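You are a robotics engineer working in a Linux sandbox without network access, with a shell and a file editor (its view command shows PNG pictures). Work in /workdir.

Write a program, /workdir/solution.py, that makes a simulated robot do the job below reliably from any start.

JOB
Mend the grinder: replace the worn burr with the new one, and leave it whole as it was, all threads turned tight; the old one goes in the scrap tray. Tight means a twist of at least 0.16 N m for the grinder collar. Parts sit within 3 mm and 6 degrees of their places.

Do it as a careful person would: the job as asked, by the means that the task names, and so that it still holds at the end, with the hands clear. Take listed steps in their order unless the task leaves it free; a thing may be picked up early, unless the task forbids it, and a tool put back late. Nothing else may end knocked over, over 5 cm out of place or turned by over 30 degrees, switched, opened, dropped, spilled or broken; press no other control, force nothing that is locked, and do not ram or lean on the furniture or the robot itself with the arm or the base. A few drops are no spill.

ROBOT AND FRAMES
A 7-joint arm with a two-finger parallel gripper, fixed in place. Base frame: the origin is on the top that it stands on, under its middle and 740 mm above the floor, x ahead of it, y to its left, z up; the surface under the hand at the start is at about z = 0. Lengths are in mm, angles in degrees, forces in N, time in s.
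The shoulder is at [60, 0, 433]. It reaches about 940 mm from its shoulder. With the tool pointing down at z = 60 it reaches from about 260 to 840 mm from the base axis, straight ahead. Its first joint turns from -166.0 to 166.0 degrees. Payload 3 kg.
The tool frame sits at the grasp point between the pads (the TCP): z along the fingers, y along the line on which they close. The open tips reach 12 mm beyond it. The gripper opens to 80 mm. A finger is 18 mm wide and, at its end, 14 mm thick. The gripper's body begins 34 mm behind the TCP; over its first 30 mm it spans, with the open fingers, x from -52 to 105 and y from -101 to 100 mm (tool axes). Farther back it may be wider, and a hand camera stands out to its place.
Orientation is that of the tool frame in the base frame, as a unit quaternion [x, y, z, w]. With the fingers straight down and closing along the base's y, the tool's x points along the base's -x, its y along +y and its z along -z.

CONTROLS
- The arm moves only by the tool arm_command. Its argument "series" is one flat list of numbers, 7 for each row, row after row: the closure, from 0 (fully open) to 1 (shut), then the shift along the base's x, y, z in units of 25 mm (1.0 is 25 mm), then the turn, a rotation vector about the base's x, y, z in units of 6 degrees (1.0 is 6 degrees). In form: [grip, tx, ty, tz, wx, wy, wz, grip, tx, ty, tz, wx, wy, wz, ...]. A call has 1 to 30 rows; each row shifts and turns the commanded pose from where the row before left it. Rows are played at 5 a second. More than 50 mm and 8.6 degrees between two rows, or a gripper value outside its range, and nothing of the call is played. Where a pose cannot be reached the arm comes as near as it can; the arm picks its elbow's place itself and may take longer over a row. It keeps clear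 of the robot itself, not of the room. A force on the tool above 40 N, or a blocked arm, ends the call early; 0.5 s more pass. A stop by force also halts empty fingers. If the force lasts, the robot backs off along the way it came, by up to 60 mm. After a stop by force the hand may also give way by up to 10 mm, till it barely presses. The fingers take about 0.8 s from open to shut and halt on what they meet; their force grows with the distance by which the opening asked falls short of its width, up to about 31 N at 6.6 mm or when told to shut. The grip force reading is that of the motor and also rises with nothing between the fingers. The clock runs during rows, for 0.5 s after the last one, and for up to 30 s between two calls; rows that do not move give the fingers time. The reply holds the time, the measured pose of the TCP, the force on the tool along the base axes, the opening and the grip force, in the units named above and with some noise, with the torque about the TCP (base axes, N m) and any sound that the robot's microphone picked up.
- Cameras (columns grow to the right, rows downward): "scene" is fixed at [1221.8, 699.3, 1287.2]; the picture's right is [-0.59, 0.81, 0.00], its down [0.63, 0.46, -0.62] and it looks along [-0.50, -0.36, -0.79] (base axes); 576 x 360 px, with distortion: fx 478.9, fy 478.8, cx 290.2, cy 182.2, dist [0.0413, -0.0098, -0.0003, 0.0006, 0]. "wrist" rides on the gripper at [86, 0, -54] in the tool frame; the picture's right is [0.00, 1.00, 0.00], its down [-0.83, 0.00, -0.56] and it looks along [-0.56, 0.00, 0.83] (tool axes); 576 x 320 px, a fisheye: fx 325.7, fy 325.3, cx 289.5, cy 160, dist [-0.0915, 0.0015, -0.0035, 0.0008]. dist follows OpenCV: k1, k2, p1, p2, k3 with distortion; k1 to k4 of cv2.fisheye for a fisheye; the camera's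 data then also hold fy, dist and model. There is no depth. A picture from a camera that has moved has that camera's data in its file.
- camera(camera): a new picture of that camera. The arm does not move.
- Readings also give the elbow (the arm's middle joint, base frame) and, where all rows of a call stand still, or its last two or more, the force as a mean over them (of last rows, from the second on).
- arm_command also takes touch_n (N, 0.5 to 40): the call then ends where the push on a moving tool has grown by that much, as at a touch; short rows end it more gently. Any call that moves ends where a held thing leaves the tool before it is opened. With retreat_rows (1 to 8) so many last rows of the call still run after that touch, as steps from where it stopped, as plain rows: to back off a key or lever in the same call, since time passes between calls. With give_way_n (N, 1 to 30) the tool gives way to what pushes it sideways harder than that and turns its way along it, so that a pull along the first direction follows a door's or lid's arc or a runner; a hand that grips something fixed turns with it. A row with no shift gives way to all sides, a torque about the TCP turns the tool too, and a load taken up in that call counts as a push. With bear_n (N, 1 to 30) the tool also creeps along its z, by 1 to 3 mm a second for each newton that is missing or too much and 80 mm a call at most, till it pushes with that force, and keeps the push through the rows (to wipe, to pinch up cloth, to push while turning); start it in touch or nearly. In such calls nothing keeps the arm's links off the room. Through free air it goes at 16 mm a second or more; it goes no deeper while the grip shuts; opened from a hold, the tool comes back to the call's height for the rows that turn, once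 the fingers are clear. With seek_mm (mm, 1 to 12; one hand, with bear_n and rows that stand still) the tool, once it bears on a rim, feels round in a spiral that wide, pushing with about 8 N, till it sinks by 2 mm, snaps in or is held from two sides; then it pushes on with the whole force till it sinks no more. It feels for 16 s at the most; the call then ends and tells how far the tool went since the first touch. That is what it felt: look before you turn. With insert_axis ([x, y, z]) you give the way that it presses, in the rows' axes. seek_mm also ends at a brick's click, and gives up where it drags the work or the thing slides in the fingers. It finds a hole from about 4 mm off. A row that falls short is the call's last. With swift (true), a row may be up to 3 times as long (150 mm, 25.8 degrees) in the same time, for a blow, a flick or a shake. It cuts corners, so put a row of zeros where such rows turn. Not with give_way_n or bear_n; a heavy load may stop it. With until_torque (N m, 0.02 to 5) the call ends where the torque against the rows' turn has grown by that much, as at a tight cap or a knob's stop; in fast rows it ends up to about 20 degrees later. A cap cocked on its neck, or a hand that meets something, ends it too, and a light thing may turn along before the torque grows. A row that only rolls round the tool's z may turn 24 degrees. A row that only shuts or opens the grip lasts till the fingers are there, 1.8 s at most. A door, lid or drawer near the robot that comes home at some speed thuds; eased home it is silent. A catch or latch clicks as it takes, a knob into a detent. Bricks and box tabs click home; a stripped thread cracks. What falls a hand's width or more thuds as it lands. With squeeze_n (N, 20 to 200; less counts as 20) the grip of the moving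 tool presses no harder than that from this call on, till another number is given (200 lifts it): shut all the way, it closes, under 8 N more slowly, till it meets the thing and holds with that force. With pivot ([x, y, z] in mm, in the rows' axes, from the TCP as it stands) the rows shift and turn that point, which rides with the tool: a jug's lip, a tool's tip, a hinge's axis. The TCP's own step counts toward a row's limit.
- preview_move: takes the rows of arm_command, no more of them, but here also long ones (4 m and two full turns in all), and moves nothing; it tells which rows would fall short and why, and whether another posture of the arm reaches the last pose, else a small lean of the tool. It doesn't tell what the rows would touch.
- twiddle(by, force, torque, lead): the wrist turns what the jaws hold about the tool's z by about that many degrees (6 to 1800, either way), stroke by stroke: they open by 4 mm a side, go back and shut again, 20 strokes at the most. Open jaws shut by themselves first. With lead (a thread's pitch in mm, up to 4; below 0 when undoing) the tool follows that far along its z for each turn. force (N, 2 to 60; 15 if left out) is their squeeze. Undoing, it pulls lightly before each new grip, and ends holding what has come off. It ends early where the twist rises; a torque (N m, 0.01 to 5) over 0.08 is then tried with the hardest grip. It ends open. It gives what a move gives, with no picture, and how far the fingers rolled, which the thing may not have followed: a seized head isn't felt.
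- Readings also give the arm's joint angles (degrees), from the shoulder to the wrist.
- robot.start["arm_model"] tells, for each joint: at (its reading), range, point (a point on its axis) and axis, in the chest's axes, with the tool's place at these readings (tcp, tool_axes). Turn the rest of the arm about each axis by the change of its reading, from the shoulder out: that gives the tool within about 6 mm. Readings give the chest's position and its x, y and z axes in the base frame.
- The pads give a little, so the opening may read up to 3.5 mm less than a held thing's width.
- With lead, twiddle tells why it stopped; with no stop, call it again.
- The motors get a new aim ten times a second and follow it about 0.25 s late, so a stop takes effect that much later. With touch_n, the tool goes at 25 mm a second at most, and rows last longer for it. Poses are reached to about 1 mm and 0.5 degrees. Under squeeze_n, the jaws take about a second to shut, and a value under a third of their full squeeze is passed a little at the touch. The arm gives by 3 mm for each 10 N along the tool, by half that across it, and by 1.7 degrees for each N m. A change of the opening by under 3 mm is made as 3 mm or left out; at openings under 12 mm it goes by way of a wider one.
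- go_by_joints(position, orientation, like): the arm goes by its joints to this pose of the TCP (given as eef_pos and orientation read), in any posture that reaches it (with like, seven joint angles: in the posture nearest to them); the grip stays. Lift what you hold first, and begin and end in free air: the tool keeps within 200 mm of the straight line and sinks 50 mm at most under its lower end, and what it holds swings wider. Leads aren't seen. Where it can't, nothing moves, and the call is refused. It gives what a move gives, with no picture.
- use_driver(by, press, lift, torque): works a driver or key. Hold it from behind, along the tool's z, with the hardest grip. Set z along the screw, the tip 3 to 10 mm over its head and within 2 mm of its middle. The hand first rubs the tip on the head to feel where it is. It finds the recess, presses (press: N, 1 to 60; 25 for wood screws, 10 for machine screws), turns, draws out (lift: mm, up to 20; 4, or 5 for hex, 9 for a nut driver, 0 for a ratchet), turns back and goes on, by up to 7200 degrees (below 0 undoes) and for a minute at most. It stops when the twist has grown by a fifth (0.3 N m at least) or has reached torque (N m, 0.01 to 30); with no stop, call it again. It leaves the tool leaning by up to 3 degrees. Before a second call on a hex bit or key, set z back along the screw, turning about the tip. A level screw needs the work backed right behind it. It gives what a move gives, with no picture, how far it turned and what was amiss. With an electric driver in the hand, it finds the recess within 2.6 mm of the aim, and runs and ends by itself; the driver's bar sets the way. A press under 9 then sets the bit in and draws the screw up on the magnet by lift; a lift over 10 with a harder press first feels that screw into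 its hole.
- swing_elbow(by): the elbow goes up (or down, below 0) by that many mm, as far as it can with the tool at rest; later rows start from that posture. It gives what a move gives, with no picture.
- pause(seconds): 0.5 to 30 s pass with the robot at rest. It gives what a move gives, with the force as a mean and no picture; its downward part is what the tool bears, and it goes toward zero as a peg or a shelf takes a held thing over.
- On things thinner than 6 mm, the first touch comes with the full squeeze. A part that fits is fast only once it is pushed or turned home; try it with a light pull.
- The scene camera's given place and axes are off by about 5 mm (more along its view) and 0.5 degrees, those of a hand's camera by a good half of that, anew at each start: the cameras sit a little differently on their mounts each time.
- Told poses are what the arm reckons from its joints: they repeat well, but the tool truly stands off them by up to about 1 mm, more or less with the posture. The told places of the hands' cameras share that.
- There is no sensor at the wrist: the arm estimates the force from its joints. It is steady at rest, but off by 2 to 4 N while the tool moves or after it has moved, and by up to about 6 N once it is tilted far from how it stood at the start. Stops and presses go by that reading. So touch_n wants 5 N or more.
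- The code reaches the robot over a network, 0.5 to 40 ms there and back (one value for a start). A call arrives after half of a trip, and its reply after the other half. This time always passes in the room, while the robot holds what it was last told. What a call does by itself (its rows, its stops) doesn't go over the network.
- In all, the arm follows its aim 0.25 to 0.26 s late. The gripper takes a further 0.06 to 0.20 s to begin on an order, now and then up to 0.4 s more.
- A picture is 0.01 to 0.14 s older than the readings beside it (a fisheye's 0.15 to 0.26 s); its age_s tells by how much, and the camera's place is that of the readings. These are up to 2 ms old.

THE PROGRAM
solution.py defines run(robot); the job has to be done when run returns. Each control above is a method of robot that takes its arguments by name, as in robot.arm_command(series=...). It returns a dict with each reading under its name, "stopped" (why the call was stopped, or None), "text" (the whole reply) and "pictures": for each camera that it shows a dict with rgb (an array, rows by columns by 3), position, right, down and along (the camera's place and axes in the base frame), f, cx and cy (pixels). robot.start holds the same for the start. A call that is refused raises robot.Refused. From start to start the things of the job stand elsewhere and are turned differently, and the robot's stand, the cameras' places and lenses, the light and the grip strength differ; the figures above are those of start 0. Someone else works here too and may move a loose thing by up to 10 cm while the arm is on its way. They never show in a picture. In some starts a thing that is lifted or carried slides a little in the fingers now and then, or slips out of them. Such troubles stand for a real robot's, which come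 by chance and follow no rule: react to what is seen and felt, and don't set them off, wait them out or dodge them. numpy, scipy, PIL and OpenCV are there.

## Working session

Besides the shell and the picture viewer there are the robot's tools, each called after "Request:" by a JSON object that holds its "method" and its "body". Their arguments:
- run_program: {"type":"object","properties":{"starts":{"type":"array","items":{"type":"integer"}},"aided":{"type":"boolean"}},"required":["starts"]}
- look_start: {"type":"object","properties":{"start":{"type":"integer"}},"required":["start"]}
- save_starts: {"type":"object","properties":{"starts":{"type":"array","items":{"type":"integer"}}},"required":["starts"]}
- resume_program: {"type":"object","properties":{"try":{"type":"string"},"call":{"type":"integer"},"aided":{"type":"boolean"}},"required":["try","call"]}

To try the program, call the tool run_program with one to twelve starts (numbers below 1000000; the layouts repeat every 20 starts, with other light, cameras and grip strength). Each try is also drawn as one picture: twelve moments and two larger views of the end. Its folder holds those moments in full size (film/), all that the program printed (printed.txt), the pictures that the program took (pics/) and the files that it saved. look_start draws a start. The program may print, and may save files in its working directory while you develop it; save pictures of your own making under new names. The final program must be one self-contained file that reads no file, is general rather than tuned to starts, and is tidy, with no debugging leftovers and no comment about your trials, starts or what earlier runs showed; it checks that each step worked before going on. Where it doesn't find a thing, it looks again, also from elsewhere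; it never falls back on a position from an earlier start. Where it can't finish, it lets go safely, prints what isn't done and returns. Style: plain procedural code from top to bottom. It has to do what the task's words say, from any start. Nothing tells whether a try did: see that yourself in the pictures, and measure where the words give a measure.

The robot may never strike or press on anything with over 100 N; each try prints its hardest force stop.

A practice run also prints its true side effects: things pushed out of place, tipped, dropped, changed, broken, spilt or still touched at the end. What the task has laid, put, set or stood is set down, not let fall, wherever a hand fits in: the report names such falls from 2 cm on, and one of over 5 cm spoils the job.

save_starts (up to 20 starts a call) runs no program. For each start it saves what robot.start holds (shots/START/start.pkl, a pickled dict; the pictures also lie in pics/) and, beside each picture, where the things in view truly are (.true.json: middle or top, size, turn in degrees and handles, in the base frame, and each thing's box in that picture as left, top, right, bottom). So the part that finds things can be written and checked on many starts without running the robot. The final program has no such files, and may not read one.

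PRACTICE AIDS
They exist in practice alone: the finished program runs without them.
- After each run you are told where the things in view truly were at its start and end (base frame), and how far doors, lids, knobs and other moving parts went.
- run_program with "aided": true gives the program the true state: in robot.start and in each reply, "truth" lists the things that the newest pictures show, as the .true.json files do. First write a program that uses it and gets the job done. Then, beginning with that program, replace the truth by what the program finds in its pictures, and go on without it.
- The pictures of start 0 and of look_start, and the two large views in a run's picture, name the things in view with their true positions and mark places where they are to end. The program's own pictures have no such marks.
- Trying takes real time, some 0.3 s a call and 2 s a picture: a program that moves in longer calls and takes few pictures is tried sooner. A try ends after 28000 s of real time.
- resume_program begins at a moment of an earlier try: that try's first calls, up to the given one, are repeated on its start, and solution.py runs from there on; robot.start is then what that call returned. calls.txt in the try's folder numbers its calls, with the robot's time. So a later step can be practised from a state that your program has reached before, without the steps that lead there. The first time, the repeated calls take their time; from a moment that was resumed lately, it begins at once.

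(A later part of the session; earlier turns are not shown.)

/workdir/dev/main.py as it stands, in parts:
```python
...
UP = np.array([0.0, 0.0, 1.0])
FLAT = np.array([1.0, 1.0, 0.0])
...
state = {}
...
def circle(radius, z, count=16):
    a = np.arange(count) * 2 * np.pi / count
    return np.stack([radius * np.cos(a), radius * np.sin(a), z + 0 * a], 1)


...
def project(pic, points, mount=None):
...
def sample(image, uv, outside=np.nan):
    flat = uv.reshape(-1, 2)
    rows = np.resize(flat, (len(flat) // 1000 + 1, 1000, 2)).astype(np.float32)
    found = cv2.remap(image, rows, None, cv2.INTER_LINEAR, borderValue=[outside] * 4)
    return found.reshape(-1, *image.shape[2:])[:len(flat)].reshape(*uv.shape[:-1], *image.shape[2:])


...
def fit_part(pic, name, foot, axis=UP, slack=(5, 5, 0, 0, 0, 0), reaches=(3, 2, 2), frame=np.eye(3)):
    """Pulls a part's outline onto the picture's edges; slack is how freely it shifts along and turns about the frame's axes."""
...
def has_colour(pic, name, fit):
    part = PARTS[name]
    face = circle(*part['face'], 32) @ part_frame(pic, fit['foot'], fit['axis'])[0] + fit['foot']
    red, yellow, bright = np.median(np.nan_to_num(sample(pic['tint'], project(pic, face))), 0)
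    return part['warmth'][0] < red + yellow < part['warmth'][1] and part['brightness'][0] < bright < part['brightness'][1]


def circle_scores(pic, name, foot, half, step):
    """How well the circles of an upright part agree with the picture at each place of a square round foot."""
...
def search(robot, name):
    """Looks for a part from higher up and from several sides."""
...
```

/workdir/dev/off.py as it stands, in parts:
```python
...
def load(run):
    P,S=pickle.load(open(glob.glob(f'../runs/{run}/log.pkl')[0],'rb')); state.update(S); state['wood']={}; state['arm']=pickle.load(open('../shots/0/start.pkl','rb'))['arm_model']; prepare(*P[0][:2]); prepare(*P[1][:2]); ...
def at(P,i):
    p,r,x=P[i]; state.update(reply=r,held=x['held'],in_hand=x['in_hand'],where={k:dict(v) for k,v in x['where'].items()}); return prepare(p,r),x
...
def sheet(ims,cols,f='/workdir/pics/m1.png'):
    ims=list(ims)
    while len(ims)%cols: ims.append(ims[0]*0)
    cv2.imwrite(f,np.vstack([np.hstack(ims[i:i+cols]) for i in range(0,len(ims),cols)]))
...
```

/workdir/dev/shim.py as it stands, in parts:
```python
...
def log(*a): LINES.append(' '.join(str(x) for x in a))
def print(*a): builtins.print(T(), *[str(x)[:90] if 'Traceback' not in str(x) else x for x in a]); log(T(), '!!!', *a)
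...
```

```bash
cd /workdir/dev; sed -n 800,1200p main.py; cat shim.py; cat off.py; cat ed.py
```

```text
# ---------------------------------------------------------------- taking and leaving a part

def close_on(robot, name, pose):
    """Goes down round the part and grips it."""
    part = PARTS[name]
    state['closure'] = 1 - part['open'] / 80
    travel(robot, backed(pose, 32))
    if not move(robot, backed(pose, 32), pose, step=4, touch_n=7) and np.linalg.norm(measured_pose()[:3] - pose[:3]) > 3:
        raise Setback(f'the fingers met something beside the {name}')
    if not max(part['width'] - 4, 0.5) < set_opening(robot, 0) < part['width'] + 4:
        set_opening(robot, part['open'])
        raise Setback(f'the fingers did not close on the {name}')


def unscrew(robot, pose):
    """Turns the collar back stroke by stroke, pulling lightly, until it lifts off its thread."""
    stroke = 160
    start = pose + [0, 0, 2, -stroke / 2, 0, 0]
    for _ in range(10):
        set_opening(robot, 80)
        move(robot, start, rest=1)
        move(robot, start, rest=1)
        set_opening(robot, 0)
        record_grip(pose[:3] * FLAT + (resting_height('collar') - 0.5) * UP, UP)
        if not move(robot, measured_pose() + [0, 0, stroke / 360 * THREAD_PITCH + 1, stroke, 0, 0]):
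            break
        if rise(robot, 8, step=1.5, touch_n=8):
            state['screwed'] = False
            return
    set_opening(robot, 80)
    raise Setback('the collar did not come off its thread')


def pick_up(robot, name):
    place = state['where'][name]
    if in_grinder(place) and not place['fell']:
        locate_in_grinder(robot, name)
    else:
        locate(robot, name)
    pose = grasp_pose(name)
    close_on(robot, name, pose)
    record_grip(place['foot'], place['axis'])
    if name == 'collar' and state['screwed']:
        unscrew(robot, pose)
    state['in_hand'][:, 1] = -PARTS[name]['side'], 0
    state['held'] = name
    for force in (12, 25):
        if move(robot, shifted(measured_pose(), 22 * place['axis']), step=4, touch_n=force):
            rise(robot, HOVER - 22, step=8)
            return
    state['held'] = None
    set_opening(robot, PARTS[name]['open'])
    raise Setback(f'the {name} did not come free')


def check_grip(robot):
    """Measures in a picture how the part sits in the fingers, in case it has slid or turned between them."""
    name, pic = state['held'], take_picture(robot)
    foot, axis = held_place()
    fit = fit_part(pic, name, foot, axis, (1.5, 0.7, 0, 0, 0, 0), (5, 3, 2), pic['tool'])
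    starts = [(pic['tool'] @ [x, 0, z], Rotation.from_rotvec(pic['tool'][:, 1] * turn, degrees=True))
              for x, z in ((0, 0), (0, 5), (0, 10), (0, 15), (-5, 4), (5, 4)) for turn in (0, -9, 9, -18, 18)]
    slid = best_fit([fit_part(pic, name, pic['tcp'] + shift + turn.apply(foot - pic['tcp']), turn.apply(axis),
                              (3, 0.7, 3, 0.7, 5, 0), (8, 5, 3, 2), pic['tool']) for shift, turn in starts])
    if slid['match'] > fit['match'] + 0.08:
        fit = slid
    if fit['match'] > 0.5:
        record_grip(fit['foot'], fit['axis'])


def standing_poses(feet, yaws):
    """The poses of the tool that stand the held part upright on the feet."""
    foot, axis = state['in_hand']
    righted = make_pose(np.zeros(3), turn_between(DOWN.apply(axis), UP) * DOWN, 0)
    poses = righted + np.array(yaws)[..., None] * np.eye(6)[3]
    poses[..., :3] = feet - orientation(poses).apply(foot)
    return poses


def set_down(robot, foot, yaw, shifts):
    """Lowers the held part onto foot, trying the small shifts until it gets all the way down, and lets go."""
    name = state['held']
    for shift in shifts:
        travel(robot, standing_poses(foot + HOVER * UP, yaw))
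        check_grip(robot)
        pose = standing_poses(foot + shift, yaw)
        above = shifted(pose, 18 * UP)
        if move(robot, shifted(pose, HOVER * UP), above, step=4, rest=2, touch_n=7):
            if move(robot, above, shifted(pose, -8 * UP), step=2, touch_n=6):
                break
            if measured_pose()[2] < pose[2] + 2.2:
                state['where'][name].update(foot=foot, axis=UP, yaw=yaw, fell=False)
                state['held'] = None
                set_opening(robot, PARTS[name]['open'])
                rise(robot, 30, step=8)
                return
        rise(robot, pose[2] + HOVER - measured_pose()[2], step=6)
    raise Setback(f'the {name} did not go down into its place')


def choose_spot(feet, costs):
    """Of the given feet, the best for setting down the held part, and the hand's yaw there."""
    turns = np.arange(-60, 151, 30)
    yaws = (azimuth(feet)[:, None] + turns).ravel()
    feet = np.repeat(feet, len(turns), 0)
    costs = np.repeat(costs, len(turns)) + 0.03 * np.abs(yaws - state['yaw'])
    best = choose_pose(state['held'], standing_poses(feet, yaws), costs)
    return feet[best], yaws[best]


def park(robot):
    """Sets the held part down on a bare spot, out of the way of the other things."""
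    name, grid = state['held'], state['grid']
    radius, height = size(name)
    bare = 10 * ndimage.distance_transform_edt(obstacle_heights(name) == 0)
    distance, reach = apart(grid, grinder_centre()), apart(grid, SHOULDER)
    fit = (bare > radius + 15) & (state['inland'] > radius + 45) & (distance > radius + 110) & (distance < 350) & (reach > 290) & (reach < 740)
    fit[::2] = fit[:, ::2] = False
    if not fit.any():
        raise Stuck(f'there is no room to put the {name} down')
    feet = grid[fit]
    costs = 0.03 * distance[fit] + 0.2 * np.maximum(radius + 80 - state['inland'][fit], 0)
    for other in (state['tray'], *(place['foot'] for other, place in state['where'].items() if other != name)):
        costs += 0.2 * np.maximum((200 if height > 60 else 130) - apart(feet, other), 0)
    foot, yaw = choose_spot(feet, costs)
    try:
        set_down(robot, foot, yaw, np.zeros((2, 3)))
    except Setback:
        if state['held']:
            state['heights'][apart(grid, foot) < 70] = 30
        raise


# ---------------------------------------------------------------- the steps of the job

def put_aside(robot, name):
    if not state['held']:
        pick_up(robot, name)
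    park(robot)
    place = locate(robot, name)
    if abs(place['foot'][2]) > 4 or lean(place['axis']) > 6:
        raise Setback(f'the {name} does not stand on the bench')


def locate_tray(robot):
    for height, turn in ((190, 45), (190, 135), (300, -45), (300, 90), (SURVEY_HEIGHT, 5), (SURVEY_HEIGHT, 170)):
        found = find_tray(look_from(robot, overview_pose(state['tray'], height, turn)), state['tray'], 300)
        if found:
            state['tray'] = found[0]
            if found[1] > 0.8:
                return
    raise Setback('the scrap tray was not seen')


def scrap(robot, name):
    if not state['held']:
        pick_up(robot, name)
    locate_tray(robot)
    shifts = np.vstack([np.zeros(3), circle(12, 0, 6)])
    set_down(robot, *choose_spot(state['tray'] + shifts, apart(shifts, shifts[0])), np.zeros((2, 3)))
    foot = locate(robot, name)['foot']
    pic = take_picture(robot)
    if share(pic, is_yellow(pic), foot + circle(30, 0, 40)) < 0.4:
        raise Setback(f'the {name} is not in the tray')


def build_in(robot, name):
    place, over = state['where'][name], PARTS[name]['over']
    if state['held']:
        park(robot)
    elif in_grinder(place):
        locate(robot, name)
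        if is_seated(name, resting_height(name)):
            return
        if in_grinder(place):
            put_aside(robot, name)
    locate_in_grinder(robot, over)
    pick_up(robot, name)
    foot = state['where'][over]['foot'] * FLAT + resting_height(name) * UP
    set_down(robot, foot, state['yaw'], np.vstack([np.zeros((2, 3)), circle(1.3, 0, 5)]))
    locate(robot, name)
    if not is_seated(name, resting_height(name)):
        raise Setback(f'the {name} does not sit right')


def feels_tight(robot):
    """Turns the collar on in small steps and tells whether it then bears the tightening torque at rest."""
    set_opening(robot, 0)
    slack = note(robot.pause(seconds=0.5))['ft_torque'][2]
    for _ in range(25):
        move(robot, measured_pose() - [0, 0, 0, 1, 0, 0], rest=2)
        if state['reply']['ft_torque'][2] - slack > TIGHT_TORQUE:
            return True
    return False


def tighten(robot, name):
    place = state['where'][name]
    locate_in_grinder(robot, name)
    pose = grasp_pose(name)
    close_on(robot, name, shifted(pose, -2 * UP))
    state['screwed'] = True
    for _ in range(4):
        if 'twist' in note(robot.twiddle(by=1400, force=30, lead=THREAD_PITCH, torque=TIGHT_TORQUE))['text']:
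            break
    set_opening(robot, 80)
    place['foot'] = place['foot'] * FLAT + PARTS[name]['home'] * UP
    move(robot, grasp_pose(name), rest=2)
    tight = feels_tight(robot)
    set_opening(robot, 80)
    rise(robot, 30, step=8)
    locate_in_grinder(robot, name)
    if not tight or not is_seated(name, PARTS[name]['home']):
        raise Setback(f'the {name} is not tight')


def persist(robot, step, *names):
    for _ in range(6):
        try:
            return step(robot, *names)
        except Setback as setback:
            reason = str(setback)
            print(f'{reason}; trying again')
            try:
                rise(robot, 30, step=8)
            except Setback:
                pass
    raise Stuck(reason)


def let_go(robot):
    """Sets down what the hand still holds, on a bare spot if it can, else on whatever lies under it."""
    try:
        park(robot)
    except (Setback, Stuck):
        state['held'] = None
        rise(robot, 10 - measured_pose()[2], step=4, touch_n=6)
        set_opening(robot, min(state['reply']['opening'] + 20, 80))
        rise(robot, 30, step=8)


def run(robot):
    state.clear()
    state.update(reply=robot.start, arm=robot.start['arm_model'], wood={}, held=None, closure=0, screwed=True)
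    steps = [('put the lid aside', put_aside, 'lid'),
             ('put the hopper aside', put_aside, 'hopper'),
             ('unscrew the collar', put_aside, 'collar'),
             ('put the ring aside', put_aside, 'ring'),
             ('scrap the worn burr', scrap, 'worn burr'),
             ('put in the new burr', build_in, 'new burr'),
             ('put back the ring', build_in, 'ring'),
             ('put back the collar', build_in, 'collar'),
             ('tighten the collar', tighten, 'collar'),
             ('put back the hopper', build_in, 'hopper'),
             ('put back the lid', build_in, 'lid')]
    try:
        persist(robot, survey)
        while steps:
            persist(robot, *steps[0][1:])
            steps.pop(0)
        print('The grinder is mended.')
    except (Stuck, robot.Refused) as reason:
        print(f'Giving up: {reason}. Not done:', ', '.join(step[0] for step in steps))
        if state['held']:
            let_go(robot)
    state['held'] = None
    move(robot, backed(measured_pose(), 100))


# ======== development logging ========
import pickle, time, traceback, functools
np.set_printoptions(precision=1, suppress=True, linewidth=200)
LOG = dict(pics=[], truth={}, calls=0)
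NAMES = {'lid': 'hopper lid', 'hopper': 'bean hopper', 'collar': 'grinder collar', 'ring': 'pressure ring', 'worn burr': 'worn burr', 'new burr': 'new burr'}
USUAL = ('time','eef_pos','orientation','contact_force','ft_torque','opening','finger_force','joint angles','elbow','chest position','chest axes',"joints allow a turn about the tool's z of",'mean force','hardest press of base, trunk or arm so far','stops so far')
import builtins
LINES = []
def log(*a): LINES.append(' '.join(str(x) for x in a))
def print(*a): builtins.print(T(), *[str(x)[:90] if 'Traceback' not in str(x) else x for x in a]); log(T(), '!!!', *a)
def T(): return '[%d %.0fs]' % (LOG['calls'], state['reply']['time'])
def true_of(name):
    t = LOG['truth'].get(NAMES.get(name))
    return '' if not t else 'TRUE %s z%s tilt %s' % (t['centre'][:2], t['foot_top_z'], t['tilt'])
class Spy:
    def __init__(self, robot): self.robot = robot; self.start = robot.start; self.Refused = robot.Refused
    def __getattr__(self, key):
        def call(**kw):
            r = getattr(self.robot, key)(**kw)
            LOG['calls'] += 1
            if key == 'camera': LOG['truth'] = {t['name']: t for t in r.get('truth', []) if 'centre' in t}
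            elif key != 'preview_move':
                extra = [l[:150] for l in r['text'].split('\n') if l.split(':')[0] not in USUAL and l.strip()]
                extra = [l for l in extra if 'changed by as much as was asked' not in l]
                if extra: log('   ', T(), key, r['eef_pos'], 'op', r['opening'], 'F', r['contact_force'], extra)
            return r
        return call
def wrap(name, after):
    inner = globals()[name]
    def outer(*a, **k):
        r = inner(*a, **k); after(r, *a, **k); return r
    globals()[name] = outer
def fmt(f): return 'None' if not f else '%s lean %s m %.2f' % (f['foot'], np.degrees(f['axis'][:2]), f.get('match', -1))
def _pic(pic, robot, camera='wrist'):
    LOG['pics'].append(({k: v for k, v in pic.items() if k not in ('light', 'tint')}, {k: v for k, v in state['reply'].items() if k not in ('pictures', 'truth', 'text')},
                        dict(call=LOG['calls'], truth=LOG['truth'], held=state['held'], in_hand=state.get('in_hand'), where={k: dict(v) for k, v in state.get('where', {}).items()})))
wrap('take_picture', _pic)
wrap('recognise', lambda r, pic, name, half: log(T(), 'pic', len(LOG['pics']) - 1, 'see', name, fmt(r), true_of(name)))
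wrap('survey', lambda r, robot: log(T(), 'survey mount', state['mount'], 'G', grinder_centre(), 'tray', state['tray'], 'burr', fmt(state['where']['new burr']), state['reply']['joint angles']))
wrap('close_on', lambda r, robot, name, pose: log(T(), 'grip', name, pose, 'err', measured_pose() - pose, 'op', state['reply']['opening'], 'j', np.round(state['reply']['joint angles'])))
_check = check_grip
def check_grip(robot):
    before = state['in_hand'].copy(); _check(robot)
    log(T(), 'pic', len(LOG['pics']) - 1, 'held', state['held'], state['in_hand'][0], np.degrees(state['in_hand'][1][:2]), 'change', state['in_hand'][0] - before[0], 'at', held_place()[0], true_of(state['held']))
_move = move
def move(robot, *w, **k):
    r = _move(robot, *w, **k)
    if k.get('touch_n') == 6: log(T(), '   down', r, measured_pose()[:3] - w[-1][:3] - 8 * UP, 'F', state['reply']['contact_force'], 'yaw %.0f' % w[-1][3])
    elif not r: log(T(), '   stop', k, measured_pose() - w[-1])
    return r
wrap('feels_tight', lambda r, robot: log(T(), 'tight', r, state['reply']['ft_torque'], measured_pose()[3] - state['yaw']))
wrap('find_tray', lambda r, pic, near, half: half == 300 and log(T(), 'tray', r))
wrap('swing', lambda r, robot, goal, joints: log(T(), 'swing', np.round(joints), np.round(state['reply']['joint angles'])))
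_run = run
def run(robot):
    t = time.time()
    try:
        _run(Spy(robot))
    except Exception:
        print(traceback.format_exc())
    print('real %.0f s, cpu %.0f' % (time.time() - t, time.process_time()))
    open('log.txt', 'w').write('\n'.join(LINES) + '\n')
    pickle.dump((LOG['pics'], {k: v for k, v in state.items() if k != 'reply'}), open('log.pkl', 'wb'))
import pickle,sys,glob,time
from main import *
import main
np.set_printoptions(precision=1, suppress=True, linewidth=200)
def load(run):
    P,S=pickle.load(open(glob.glob(f'../runs/{run}/log.pkl')[0],'rb')); state.update(S); state['wood']={}; state['arm']=pickle.load(open('../shots/0/start.pkl','rb'))['arm_model']; prepare(*P[0][:2]); prepare(*P[1][:2]); return P
def at(P,i):
    p,r,x=P[i]; state.update(reply=r,held=x['held'],in_hand=x['in_hand'],where={k:dict(v) for k,v in x['where'].items()}); return prepare(p,r),x
def draw(pic,name,foot,axis=UP,px=400,pad=15):
    axes,eye=part_frame(pic,foot,axis); P,T,tag=outline(name,eye); W=P@axes+foot; uv=project(pic,W); hid=behind_fingers(pic,W)
    c=(uv.min(0)+uv.max(0))/2; h=(uv.max(0)-uv.min(0)).max()/2+pad; scale=px/2/h
    M=np.array([[-scale,0,px/2+c[0]*scale],[0,-scale,px/2+c[1]*scale]])
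    im=cv2.warpAffine((255*(pic['rgb'][:,:,::-1]/255.)**0.7).astype(np.uint8),M,(px,px),flags=cv2.INTER_CUBIC)
    for p,hh in zip(uv@M[:,:2].T+M[:,2],hid): cv2.circle(im,(int(p[0]*8),int(p[1]*8)),8,(0,0,255) if hh else (0,255,0),-1,cv2.LINE_AA,3)
    return im
def sheet(ims,cols,f='/workdir/pics/m1.png'):
    ims=list(ims)
    while len(ims)%cols: ims.append(ims[0]*0)
    cv2.imwrite(f,np.vstack([np.hstack(ims[i:i+cols]) for i in range(0,len(ims),cols)]))
def mapimg(h=None,marks=()):
    h=state['heights'] if h is None else h
    im=cv2.applyColorMap(np.uint8(np.clip(h/300*255,0,255)),cv2.COLORMAP_JET); im[(h==0)]=(200,200,200); im[(state['inland']==0)&(h==0)]=(90,90,90)
    im=cv2.resize(im,None,fx=3,fy=3,interpolation=cv2.INTER_NEAREST); o=state['grid'][0,0]
    px=lambda p:(int((p[0]-o[0])*.3+1),int((p[1]-o[1])*.3+1))
    for r in (300,720): cv2.circle(im,px(SHOULDER),int(r*.3),(0,0,0),1)
    for p,r,c in marks: cv2.circle(im,px(p),int(r*.3),c,1)
    return im[::-1].copy()
import re
class Ed:
    def __init__(self, f='main.py'): self.f=f; self.s=open(f).read()
    def fn(self, name, new):
        m=re.search(r'^def %s\(.*?(?=\n\n\n|\Z)'%name, self.s, re.S|re.M); assert m, name
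        end=m.end()+(3 if not new else 0)
        self.s=self.s[:m.start()]+new.strip('\n')+self.s[end:]
    def rep(self, a, b, n=1):
        assert self.s.count(a)>=1, a
        assert n==0 or self.s.count(a)==n, (a, self.s.count(a))
        self.s=self.s.replace(a,b)
    def save(self): open(self.f,'w').write(self.s.rstrip('\n')+'\n')
```

```bash
cd /workdir/runs; ls; for s in 15 10; do echo == $s; cat 022_start$s/log.txt | cut -c1-260; done
```

```text
002_start1
003_start12
004_start18
005_start8
006_start8
007_start8
008_start8
009_start8
010_start8
011_start8
012_start8
013_start8
014_start8
015_start15
016_start28
016_start38
016_start48
016_start8
017_start0
017_start1
017_start2
017_start3
018_start0
019_start1
019_start10
019_start11
019_start13
019_start14
019_start15
019_start17
019_start2
019_start3
019_start5
019_start7
019_start9
020_start8
021_start0
021_start10
021_start14
021_start15
021_start3
021_start38
022_start0
022_start1
022_start10
022_start15
022_start16
022_start17
022_start18
022_start19
022_start2
022_start4
022_start6
022_start9
== 15
[12 18s] swing [ -39.  -15.   -0.  127.    0.   67. -171.] [ -41.  -14.    1.  127.    0.   67. -171.]
[23 35s] survey mount [ 2.8  1.5  2.1 -0.  -0.3 -0.1] G [ 403.6 -275.8    0. ] tray [ 523.1 -482.3    4. ] burr [ 160.3 -172.4    0. ] lean [0. 0.] m 0.93 [-46.8, -2.4, 8.2, 148.6, 0.4, 33.3, -45.2]
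[25 40s] pic 11 see lid [ 403.4 -275.9  224. ] lean [0. 0.] m 0.84 TRUE [403.0, -276.0] z[224.0, 253.0] tilt 0
[28 46s] grip lid [ 403.4 -275.9  249.     6.2    0.     0. ] err [-0.6 -0.1 -0.4 -0.1 -0.1 -0.2] op 21.1 j [-51.   1.  12. 149.  -1.  30. -44.]
[32 56s] pic 12 held lid [-0.6  0.2 24.6] [-0.1 -0. ] change [-0.   0.2 -0. ] at [ 653.1 -265.5   37.9] TRUE [652.0, -265.0] z[37.0, 67.0] tilt 0
[34 62s]    down False [ 0.7 -0.7  0.4] F [0.3, -0.3, 2.4] yaw 6
[38 66s] pic 13 see lid [ 653.2 -265.7    0. ] lean [0. 0.] m 0.87 TRUE [652.0, -265.0] z[0.0, 29.0] tilt 0
[40 71s] pic 14 see hopper [ 404.1 -276.1  143. ] lean [0. 0.] m 0.83 TRUE [403.0, -276.0] z[143.0, 231.0] tilt 0
[43 77s] grip hopper [ 399.2 -231.6  224.     6.2    0.     0. ] err [-0.2 -0.2 -0.6 -0.1  0.3 -0.1] op 2.6 j [-46.   1.  11. 154.  -1.  24. -40.]
[47 85s] pic 15 held hopper [ -1.1 -44.5  80.5] [ 0.3 -0. ] change [-0.3  0.3  0. ] at [693.  -86.   38.2] TRUE [692.0, -87.0] z[37.0, 125.0] tilt 0
[49 91s]    down False [0.1 0.1 0.5] F [-1.5, 0.2, 1.1] yaw 142
[53 96s] pic 16 see hopper [693.  -85.8   0. ] lean [0. 0.] m 0.76 TRUE [693.0, -86.0] z[0.0, 88.0] tilt 0
[55 102s] pic 17 see collar [ 403.8 -276.1  109. ] lean [0. 0.] m 0.86 TRUE [403.0, -276.0] z[109.0, 156.0] tilt 0
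[58 108s] grip collar [ 403.8 -276.1  148.     6.2    0.     0. ] err [-0.1 -0.2 -0.2  0.1  0.3  0. ] op 57.4 j [-44.  19.   4. 147.  -6.  15. -40.]
[64 121s]    stop {'step': 1.5, 'touch_n': 8} [ 0.  0. -8.  0.  0.  0.]
[70 137s]    stop {'step': 1.5, 'touch_n': 8} [ 0.  0. -8.  0.  0.  0.]
[76 152s]    stop {'step': 1.5, 'touch_n': 8} [-0.1  0.  -8.   0.  -0.2  0. ]
[82 168s]    stop {'step': 1.5, 'touch_n': 8} [ 0.  0. -8.  0.  0.  0.]
[88 182s]    stop {'step': 1.5, 'touch_n': 8} [ 0.   0.  -8.  -0.1 -0.  -0. ]
[94 196s]    stop {'step': 1.5, 'touch_n': 8} [ 0.   0.1 -8.  -0.2 -0.1 -0.1]
[104 220s] pic 18 held collar [-0.1  0.2 35.5] [ 0.3 -0. ] change [-0.3  0.2  0. ] at [ 673.4 -405.5   37.2] TRUE [672.0, -405.0] z[36.0, 84.0] tilt 0
[106 226s]    down False [ 0.8 -0.4  1.1] F [-1.8, -0.2, 2.6] yaw 27
[110 230s] pic 19 see collar [ 674.5 -406.     0. ] lean [0. 0.] m 0.85 TRUE [673.0, -406.0] z[0.0, 47.0] tilt 0
[112 235s] pic 20 see ring [ 403.8 -276.2  124. ] lean [0. 0.] m 0.91 TRUE [403.0, -276.0] z[124.0, 140.0] tilt 0
[115 241s] grip ring [ 403.8 -276.2  139.     6.2    0.     0. ] err [-0.3  0.2 -0.6  0.1  0.   0. ] op 44.6 j [-38.  20.  -0. 147.   0.  13. -45.]
[119 248s] pic 21 held ring [ 0.2  0.2 14.4] [-0.  0.] change [0.5 0.2 0. ] at [ 233.4 -245.9   37.9] TRUE [233.0, -245.0] z[38.0, 54.0] tilt 0
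[121 254s]    down False [-0.4 -0.  -0.4] F [-1.9, -1.2, 1.3] yaw -25
[125 258s] pic 22 see ring [ 233.1 -246.     0. ] lean [0. 0.] m 0.89 TRUE [233.0, -245.0] z[0.0, 16.0] tilt 0
[127 262s] pic 23 see worn burr [ 403.9 -275.9  105. ] lean [0. 0.] m 0.92 TRUE [403.0, -276.0] z[105.0, 129.0] tilt 0
[130 268s] grip worn burr [ 403.9 -275.9  133.5    6.2    0.     0. ] err [ 0.2  0.   0.7  0.3 -0.   0.2] op 41.2 j [-38.  21.  -0. 147.   1.  13. -46.]
[134 276s] tray (array([ 527.6, -480.8,    4. ]), 1.1249998741887075)
[136 279s] pic 25 held worn burr [-0.3  0.2 29.2] [-0.  0.] change [-0.5  0.2  0. ] at [ 527.2 -480.9   41.4] TRUE [526.0, -481.0] z[41.0, 65.0] tilt 0
[138 285s]    down False [-0.2  0.   0.2] F [-0.3, -0.6, 1.8] yaw 14
[142 289s] pic 26 see worn burr None TRUE [526.0, -481.0] z[4.0, 28.0] tilt 0
[144 293s] pic 27 see worn burr [ 527.1 -480.7    4. ] lean [0. 0.] m 0.87 TRUE [526.0, -481.0] z[4.0, 28.0] tilt 0
[146 296s] pic 28 see worn burr None TRUE [526.0, -481.0] z[4.0, 28.0] tilt 0
[148 299s] pic 29 see worn burr [ 526.9 -480.7    4. ] lean [0. 0.] m 0.89 TRUE [526.0, -481.0] z[4.0, 28.0] tilt 0
[150 303s] pic 30 see worn burr None TRUE [526.0, -481.0] z[4.0, 28.0] tilt 0
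[152 306s] pic 31 see worn burr [ 526.9 -481.1    4. ] lean [0. 0.] m 0.87 TRUE [526.0, -481.0] z[4.0, 28.0] tilt 0
[154 309s] pic 32 see worn burr None TRUE [526.0, -481.0] z[4.0, 28.0] tilt 0
[156 312s] pic 33 see worn burr [ 527.  -480.9    4. ] lean [0. 0.] m 0.88 TRUE [526.0, -481.0] z[4.0, 28.0] tilt 0
[156 312s] !!! the worn burr was not seen clearly; trying again
[159 317s] pic 34 see worn burr None TRUE [526.0, -481.0] z[4.0, 28.0] tilt 0
[161 320s] pic 35 see worn burr [ 527.1 -480.9    4. ] lean [0. 0.] m 0.87 TRUE [526.0, -481.0] z[4.0, 28.0] tilt 0
[163 324s] pic 36 see worn burr None TRUE [526.0, -481.0] z[4.0, 28.0] tilt 0
[165 327s] pic 37 see worn burr [ 527.2 -481.     4. ] lean [0. 0.] m 0.87 TRUE [526.0, -481.0] z[4.0, 28.0] tilt 0
[167 330s] pic 38 see worn burr None TRUE [526.0, -481.0] z[4.0, 28.0] tilt 0
[169 333s] pic 39 see worn burr [ 526.9 -480.8    4. ] lean [0. 0.] m 0.88 TRUE [526.0, -481.0] z[4.0, 28.0] tilt 0
[171 337s] pic 40 see worn burr None TRUE [526.0, -481.0] z[4.0, 28.0] tilt 0
[173 340s] pic 41 see worn burr [ 527.  -480.9    4. ] lean [0. 0.] m 0.88 TRUE [526.0, -481.0] z[4.0, 28.0] tilt 0
[173 340s] !!! the worn burr was not seen clearly; trying again
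[176 345s] pic 42 see worn burr None TRUE [526.0, -481.0] z[4.0, 28.0] tilt 0
[178 348s] pic 43 see worn burr [ 526.9 -480.8    4. ] lean [0. 0.] m 0.88 TRUE [526.0, -481.0] z[4.0, 28.0] tilt 0
[180 351s] pic 44 see worn burr None TRUE [526.0, -481.0] z[4.0, 28.0] tilt 0
[182 355s] pic 45 see worn burr [ 527.1 -480.8    4. ] lean [0. 0.] m 0.88 TRUE [526.0, -481.0] z[4.0, 28.0] tilt 0
[184 358s] pic 46 see worn burr None TRUE [526.0, -481.0] z[4.0, 28.0] tilt 0
[186 361s] pic 47 see worn burr [ 527.1 -480.8    4. ] lean [0. 0.] m 0.88 TRUE [526.0, -481.0] z[4.0, 28.0] tilt 0
[188 364s] pic 48 see worn burr None TRUE [526.0, -481.0] z[4.0, 28.0] tilt 0
[190 368s] pic 49 see worn burr [ 527.2 -480.9    4. ] lean [0. 0.] m 0.89 TRUE [526.0, -481.0] z[4.0, 28.0] tilt 0
[190 368s] !!! the worn burr was not seen clearly; trying again
[193 372s] pic 50 see worn burr None TRUE [526.0, -481.0] z[4.0, 28.0] tilt 0
[195 376s] pic 51 see worn burr [ 526.9 -480.8    4. ] lean [0. 0.] m 0.88 TRUE [526.0, -481.0] z[4.0, 28.0] tilt 0
[197 379s] pic 52 see worn burr None TRUE [526.0, -481.0] z[4.0, 28.0] tilt 0
[199 382s] pic 53 see worn burr [ 526.9 -480.9    4. ] lean [0. 0.] m 0.88 TRUE [526.0, -481.0] z[4.0, 28.0] tilt 0
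[201 386s] pic 54 see worn burr None TRUE [526.0, -481.0] z[4.0, 28.0] tilt 0
[203 389s] pic 55 see worn burr [ 527.2 -480.9    4. ] lean [0. 0.] m 0.88 TRUE [526.0, -481.0] z[4.0, 28.0] tilt 0
[205 392s] pic 56 see worn burr None TRUE [526.0, -481.0] z[4.0, 28.0] tilt 0
[207 396s] pic 57 see worn burr [ 526.9 -480.9    4. ] lean [0. 0.] m 0.87 TRUE [526.0, -481.0] z[4.0, 28.0] tilt 0
[207 396s] !!! the worn burr was not seen clearly; trying again
[210 400s] pic 58 see worn burr None TRUE [526.0, -481.0] z[4.0, 28.0] tilt 0
[212 404s] pic 59 see worn burr [ 527.1 -480.8    4. ] lean [0. 0.] m 0.89 TRUE [526.0, -481.0] z[4.0, 28.0] tilt 0
[214 407s] pic 60 see worn burr None TRUE [526.0, -481.0] z[4.0, 28.0] tilt 0
[216 410s] pic 61 see worn burr [ 526.9 -480.9    4. ] lean [0. 0.] m 0.89 TRUE [526.0, -481.0] z[4.0, 28.0] tilt 0
[218 414s] pic 62 see worn burr None TRUE [526.0, -481.0] z[4.0, 28.0] tilt 0
[220 417s] pic 63 see worn burr [ 527.  -481.1    4. ] lean [0. 0.] m 0.89 TRUE [526.0, -481.0] z[4.0, 28.0] tilt 0
[222 420s] pic 64 see worn burr None TRUE [526.0, -481.0] z[4.0, 28.0] tilt 0
[224 423s] pic 65 see worn burr [ 527.  -480.8    4. ] lean [0. 0.] m 0.90 TRUE [526.0, -481.0] z[4.0, 28.0] tilt 0
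[224 423s] !!! the worn burr was not seen clearly; trying again
[227 428s] pic 66 see worn burr None TRUE [526.0, -481.0] z[4.0, 28.0] tilt 0
[229 431s] pic 67 see worn burr [ 527.1 -480.9    4. ] lean [0. 0.] m 0.89 TRUE [526.0, -481.0] z[4.0, 28.0] tilt 0
[231 435s] pic 68 see worn burr None TRUE [526.0, -481.0] z[4.0, 28.0] tilt 0
[233 438s] pic 69 see worn burr [ 527.1 -480.7    4. ] lean [0. 0.] m 0.89 TRUE [526.0, -481.0] z[4.0, 28.0] tilt 0
[235 441s] pic 70 see worn burr None TRUE [526.0, -481.0] z[4.0, 28.0] tilt 0
[237 445s] pic 71 see worn burr [ 526.9 -480.9    4. ] lean [0. 0.] m 0.89 TRUE [526.0, -481.0] z[4.0, 28.0] tilt 0
[239 448s] pic 72 see worn burr None TRUE [526.0, -481.0] z[4.0, 28.0] tilt 0
[241 451s] pic 73 see worn burr [ 527.1 -480.9    4. ] lean [0. 0.] m 0.88 TRUE [526.0, -481.0] z[4.0, 28.0] tilt 0
[241 451s] !!! the worn burr was not seen clearly; trying again
[242 453s] !!! Giving up: the worn burr was not seen clearly. Not done: scrap the worn burr, put in the new burr, put back the ring, put back the collar, tighten the collar, put back the hopper, put back the lid
[243 454s] !!! real 380 s, cpu 31
== 10
[14 22s] swing [  14.  -19.   -0.  157.    0.   42. -135.] [  14.  -22.   -0.  156.   -0.   45. -135.]
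[23 35s] survey mount [ 2.4  3.5  1.9 -0.   0.  -0.3] G [429.7  90.1   0. ] tray [659.7  29.1   4. ] burr [277.9 -33.1   0. ] lean [0. 0.] m 0.92 [1.6, -12.1, 13.2, 159.3, 4.7, 32.4, -48.2]
[25 40s] pic 11 see lid [429.7  89.9 224. ] lean [0. 0.] m 0.86 TRUE [430.0, 90.0] z[224.0, 253.0] tilt 0
[28 46s] grip lid [429.7  89.9 249.   58.7   0.    0. ] err [ 0.  -0.4  0.3  0.1 -0.1 -0.6] op 20.9 j [ -1.  -8.  15. 160.   4.  27. -48.]
[32 55s] pic 12 held lid [-0.3 -0.4 25.3] [-0.1  0. ] change [ 0.  -0.4  0. ] at [580.2 280.   38.2] TRUE [581.0, 280.0] z[38.0, 68.0] tilt 1
[34 61s]    down False [ 0.9 -0.4 -0.1] F [0.2, 0.5, -1.0] yaw 58
[38 66s] pic 13 see lid [579.6 280.7   0. ] lean [0. 0.] m 0.90 TRUE [580.0, 281.0] z[0.0, 29.0] tilt 0
[40 70s] pic 14 see hopper [430.4  90.3 143. ] lean [0. 0.] m 0.84 TRUE [430.0, 90.0] z[143.0, 231.0] tilt 0
[43 76s] grip hopper [392.1 113.6 224.   58.7   0.    0. ] err [ 0.2 -0.2 -0.4 -0.1 -0.1 -0.1] op 1.4 j [  2.  -7.  18. 165.   6.  22. -44.]
[48 87s] pic 15 held hopper [ -0.3 -43.9  80.2] [-0.5 -0.5] change [-0.4  0.9 -0.4] at [758.7 200.3  38.6] TRUE [760.0, 200.0] z[38.0, 127.0] tilt 1
[50 93s]    down False [0.5 0.1 0.4] F [-0.1, 0.6, 1.1] yaw 76
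[54 98s] pic 16 see hopper [760.4 200.7   0. ] lean [0. 0.] m 0.83 TRUE [761.0, 200.0] z[0.0, 88.0] tilt 0
[56 102s] pic 17 see collar [429.9  89.9 109. ] lean [0. 0.] m 0.91 TRUE [430.0, 90.0] z[109.0, 156.0] tilt 0
[59 109s] grip collar [429.9  89.9 148.   58.7   0.    0. ] err [-0.4  0.2  0.   0.3  0.2  0.1] op 56.9 j [  1.  14.   9. 158. -14.  10. -35.]
[65 121s]    stop {'step': 1.5, 'touch_n': 8} [ 0.   0.  -8.   0.4 -0.  -0. ]
[71 135s]    stop {'step': 1.5, 'touch_n': 8} [ 0.   0.  -8.   0.6 -0.  -0. ]
[77 150s]    stop {'step': 1.5, 'touch_n': 8} [ 0.   0.  -8.   0.4 -0.  -0. ]
[83 164s]    stop {'step': 1.5, 'touch_n': 8} [ 0.   0.  -8.   0.1 -0.1 -0.1]
[89 178s]    stop {'step': 1.5, 'touch_n': 8} [ 0.   0.  -8.   0.4 -0.  -0. ]
[95 193s]    stop {'step': 1.5, 'touch_n': 8} [ 0.  0. -8.  0.  0.  0.]
[106 218s] pic 18 held collar [ 0.3 -0.1 35.1] [-0. -0.] change [ 0.4 -0.1  0. ] at [541.  419.8  39.5] TRUE [541.0, 420.0] z[39.0, 87.0] tilt 1
[108 224s]    down False [0.3 0.1 0. ] F [0.4, 0.9, 0.3] yaw 71
[112 228s] pic 19 see collar [540. 420.   0.] lean [0. 0.] m 0.83 TRUE [541.0, 420.0] z[0.0, 47.0] tilt 0
[114 233s] pic 20 see ring [429.6  90.1 124. ] lean [0. 0.] m 0.94 TRUE [430.0, 90.0] z[124.0, 140.0] tilt 0
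[117 239s] grip ring [429.6  90.1 139.   58.7   0.    0. ] err [ 0.8  0.4  0.3 -0.3  0.2 -0.4] op 44.6 j [  0.  16.   9. 157. -20.   8. -30.]
[121 247s] pic 21 held ring [ 0.9 -0.3 15.3] [ 0.2 -0. ] change [ 0.2 -0.3  0. ] at [579.9 161.1  38.1] TRUE [580.0, 161.0] z[38.0, 54.0] tilt 1
[123 253s]    down False [ 0.7  0.2 -0.2] F [0.3, -0.1, 0.8] yaw 167
[127 257s] pic 22 see ring [580.9 159.5   0. ] lean [0. 0.] m 0.90 TRUE [581.0, 159.0] z[0.0, 16.0] tilt 0
[129 263s] swing [ 14.   1.   0. 160.   0.  19. -45.] [ 14. -22.   0. 156.   0.  46. -45.]
[131 266s] pic 23 see worn burr [429.8  90.  105. ] lean [0. 0.] m 0.91 TRUE [430.0, 90.0] z[105.0, 129.0] tilt 0
[134 272s] grip worn burr [429.8  90.  133.5  58.7   0.    0. ] err [ 0.4 -0.1  0.3 -0.1 -0.1 -0.1] op 41.0 j [ 14.  16.   0. 157.  -0.   6. -45.]
[138 279s] tray (array([661.7,  32.1,   4. ]), 1.1452380952380952)
[140 282s] pic 25 held worn burr [-0.  -0.4 28.8] [-0.1  0. ] change [-0.2 -0.4  0. ] at [662.2  31.8  41.5] TRUE [662.0, 31.0] z[42.0, 66.0] tilt 0
[142 288s]    down False [0.6 0.4 0.1] F [-0.1, 0.3, 1.0] yaw 63
[146 292s] pic 26 see worn burr [661.7  32.    4. ] lean [0. 0.] m 0.89 TRUE [662.0, 32.0] z[4.0, 28.0] tilt 0
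[149 296s] pic 28 see seat [429.4  89.1 105. ] lean [0. 0.] m 0.87 
[151 302s] swing [  -4.   17.    4.  170.   41.    5. -198.] [ -25.  -23.   14.  154.    9.   60. -174.]
[153 306s] pic 29 see new burr [278.3 -32.    0. ] lean [0. 0.] m 0.78 TRUE [279.0, -32.0] z[0.0, 24.0] tilt 0
[157 320s] grip new burr [278.3 -32.   29.8   6.7  12.    0. ] err [ 0.4 -0.  -0.   0.  -0.2  0.2] op 40.3 j [-22.  44.  26. 156.  76. -20. -80.]
    [160 323s] arm_command [328.5, -39.6, 184.4] op 40.0 F [-0.2, 1.3, -2.0] ['out of reach, approached as far as the arm can: row 6 (row 6: joint 5, 6 at its end (1 is at the shoulder); short by 21.0 mm and 0.0 degrees)']
[160 325s] !!! the arm did not get into its posture; trying again
    [161 325s] arm_command [328.5, -39.6, 186.9] op 40.0 F [-0.4, 1.6, -2.6] ['out of reach, approached as far as the arm can: row 1 (row 1: joint 5, 6 at its end (1 is at the shoulder); short by 5.0 mm and 0.0 degrees)']
    [162 325s] arm_command [328.4, -39.8, 188.9] op 40.0 F [-0.3, 1.4, -1.9] ['out of reach, approached as far as the arm can: row 2 (row 2: joint 5, 6 at its end (1 is at the shoulder); short by 26.0 mm and 0.0 degrees)']
[162 327s] !!! the arm did not get into its posture; trying again
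    [163 327s] arm_command [328.4, -39.5, 191.5] op 40.0 F [-1.0, 1.5, -2.4] ['out of reach, approached as far as the arm can: row 1 (row 1: joint 5, 6 at its end (1 is at the shoulder); short by 5.0 mm and 0.0 degrees)']
    [164 327s] arm_command [328.5, -40.2, 194.1] op 40.0 F [-0.9, 0.5, -2.0] ['out of reach, approached as far as the arm can: row 2 (row 2: joint 5, 6 at its end (1 is at the shoulder); short by 25.0 mm and 0.0 degrees)']
[164 329s] !!! the arm did not get into its posture; trying again
    [165 329s] arm_command [327.8, -40.2, 196.4] op 40.0 F [-0.3, 1.1, -1.9] ['out of reach, approached as far as the arm can: row 1 (row 1: joint 5, 6 at its end (1 is at the shoulder); short by 5.0 mm and 0.0 degrees)']
    [166 330s] arm_command [327.9, -40.1, 197.5] op 40.0 F [1.3, 1.0, -2.1] ['out of reach, approached as far as the arm can: row 2 (row 2: joint 5, 6 at its end (1 is at the shoulder); short by 25.0 mm and 0.0 degrees)']
[166 331s] !!! the arm did not get into its posture; trying again
    [167 331s] arm_command [328.1, -40.1, 200.3] op 40.0 F [0.6, 0.4, -2.6] ['out of reach, approached as far as the arm can: row 1 (row 1: joint 5, 6 at its end (1 is at the shoulder); short by 5.0 mm and 0.0 degrees)']
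    [168 332s] arm_command [328.6, -40.7, 202.3] op 40.0 F [0.3, 0.4, -1.8] ['out of reach, approached as far as the arm can: row 2 (row 2: joint 5, 6 at its end (1 is at the shoulder); short by 24.0 mm and 0.0 degrees)']
[168 333s] !!! the arm did not get into its posture; trying again
    [169 333s] arm_command [327.7, -39.9, 204.9] op 40.0 F [0.1, -0.2, -2.0] ['out of reach, approached as far as the arm can: row 1 (row 1: joint 5, 6 at its end (1 is at the shoulder); short by 5.0 mm and 0.0 degrees)']
    [170 334s] arm_command [328.4, -40.8, 206.6] op 40.0 F [0.2, 0.2, -1.7] ['out of reach, approached as far as the arm can: row 2 (row 2: joint 5, 6 at its end (1 is at the shoulder); short by 23.0 mm and 0.0 degrees)']
[170 335s] !!! the arm did not get into its posture; trying again
    [171 335s] arm_command [328.1, -40.8, 209.6] op 40.0 F [-0.7, 0.8, -1.4] ['out of reach, approached as far as the arm can: row 1 (row 1: joint 5, 6 at its end (1 is at the shoulder); short by 5.0 mm and 0.0 degrees)']
[171 336s] !!! Giving up: the arm did not get into its posture. Not done: put in the new burr, put back the ring, put back the collar, tighten the collar, put back the hopper, put back the lid
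    [172 336s] arm_command [329.3, -40.8, 210.3] op 40.0 F [0.1, 0.6, -2.4] ['out of reach, approached as far as the arm can: row 2 (row 2: joint 5, 6 at its end (1 is at the shoulder); short by 23.0 mm and 0.0 degrees)']
[174 347s]    down False [-0.5  0.3 17.4] F [0.7, 0.4, -2.0] yaw 6
[177 351s] !!! real 300 s, cpu 18
```

```bash
cd /workdir/dev; cat > t20.py <<'E'
from off import *
ims=[]
for run,i in (('022_start15',26),('022_start2',None),('022_start9',None),('022_start4',None)):
    P=load(run)
    if i is None:
        import re
        i=int(re.search(r'pic (\d+) see worn burr None',open(f'../runs/{run}/log.txt').read()).group(1))
    pic,x=at(P,i)
    foot=state['where']['worn burr']['foot']
    for z in (0,4):
        f=foot*FLAT+z*UP
        sc=circle_scores(pic,'worn burr',f,20,.5)
        fit=fit_part(pic,'worn burr',f)
        face = circle(18,24, 32) + fit['foot']
        print(run,i,z,'score',sc.max(),'fit',fit['foot'],fit['match'],np.median(np.nan_to_num(sample(pic['tint'], project(pic, face))), 0), state['wood'], has_colour(pic,'worn burr',fit))
    ims.append(pic['rgb'][::-1,::-1,::-1])
sheet(ims,2)
E
python3 t20.py
```

```text
022_start15 26 0 score 0.9050814083644322 fit [ 528.9 -480.3    0. ] 0.48849086237089123 [ 0.2 -0.  -2.3] {'radial': array([ 0.7,  1. , -2.3], dtype=float32), 'fisheye': array([ 0.7,  0.9, -1.8], dtype=float32)} True
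022_start15 26 4 score 0.9214184624808175 fit [ 527.3 -480.9    4. ] 0.8571116722981913 [ 0.2 -0.  -2.3] {'radial': array([ 0.7,  1. , -2.3], dtype=float32), 'fisheye': array([ 0.7,  0.9, -1.8], dtype=float32)} True
022_start2 26 0 score 0.9013645989554269 fit [ 528.1 -482.     0. ] 0.5520564199508721 [ 0.2 -0.1 -2.6] {'radial': array([ 0.8,  1.1, -2.2], dtype=float32), 'fisheye': array([ 0.7,  1. , -1.8], dtype=float32)} True
022_start2 26 4 score 0.9236823490687779 fit [ 526.3 -482.9    4. ] 0.8868083135518394 [ 0.2 -0.1 -2.6] {'radial': array([ 0.8,  1.1, -2.2], dtype=float32), 'fisheye': array([ 0.7,  1. , -1.8], dtype=float32)} True
022_start9 29 0 score 0.9190731729779925 fit [321.1 -13.1   0. ] 0.5103929967944218 [ 0.3  0.  -2.1] {'radial': array([ 0.6,  1. , -1.4], dtype=float32), 'fisheye': array([ 0.7,  1. , -1.5], dtype=float32)} True
022_start9 29 4 score 0.927349363054548 fit [319.7 -14.    4. ] 0.7893596486246053 [ 0.3  0.  -2.1] {'radial': array([ 0.6,  1. , -1.4], dtype=float32), 'fisheye': array([ 0.7,  1. , -1.5], dtype=float32)} True
022_start4 26 0 score 0.8642123767307827 fit [479.2 526.3   0. ] 0.43185091699542905 [ 0.2 -0.1 -2.2] {'radial': array([ 0.6,  1. , -2.3], dtype=float32), 'fisheye': array([ 0.5,  1. , -2. ], dtype=float32)} True
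022_start4 26 4 score 0.8883318219866071 fit [479. 527.   4.] 0.8650215439361544 [ 0.2 -0.1 -2.3] {'radial': array([ 0.6,  1. , -2.3], dtype=float32), 'fisheye': array([ 0.5,  1. , -2. ], dtype=float32)} True
```

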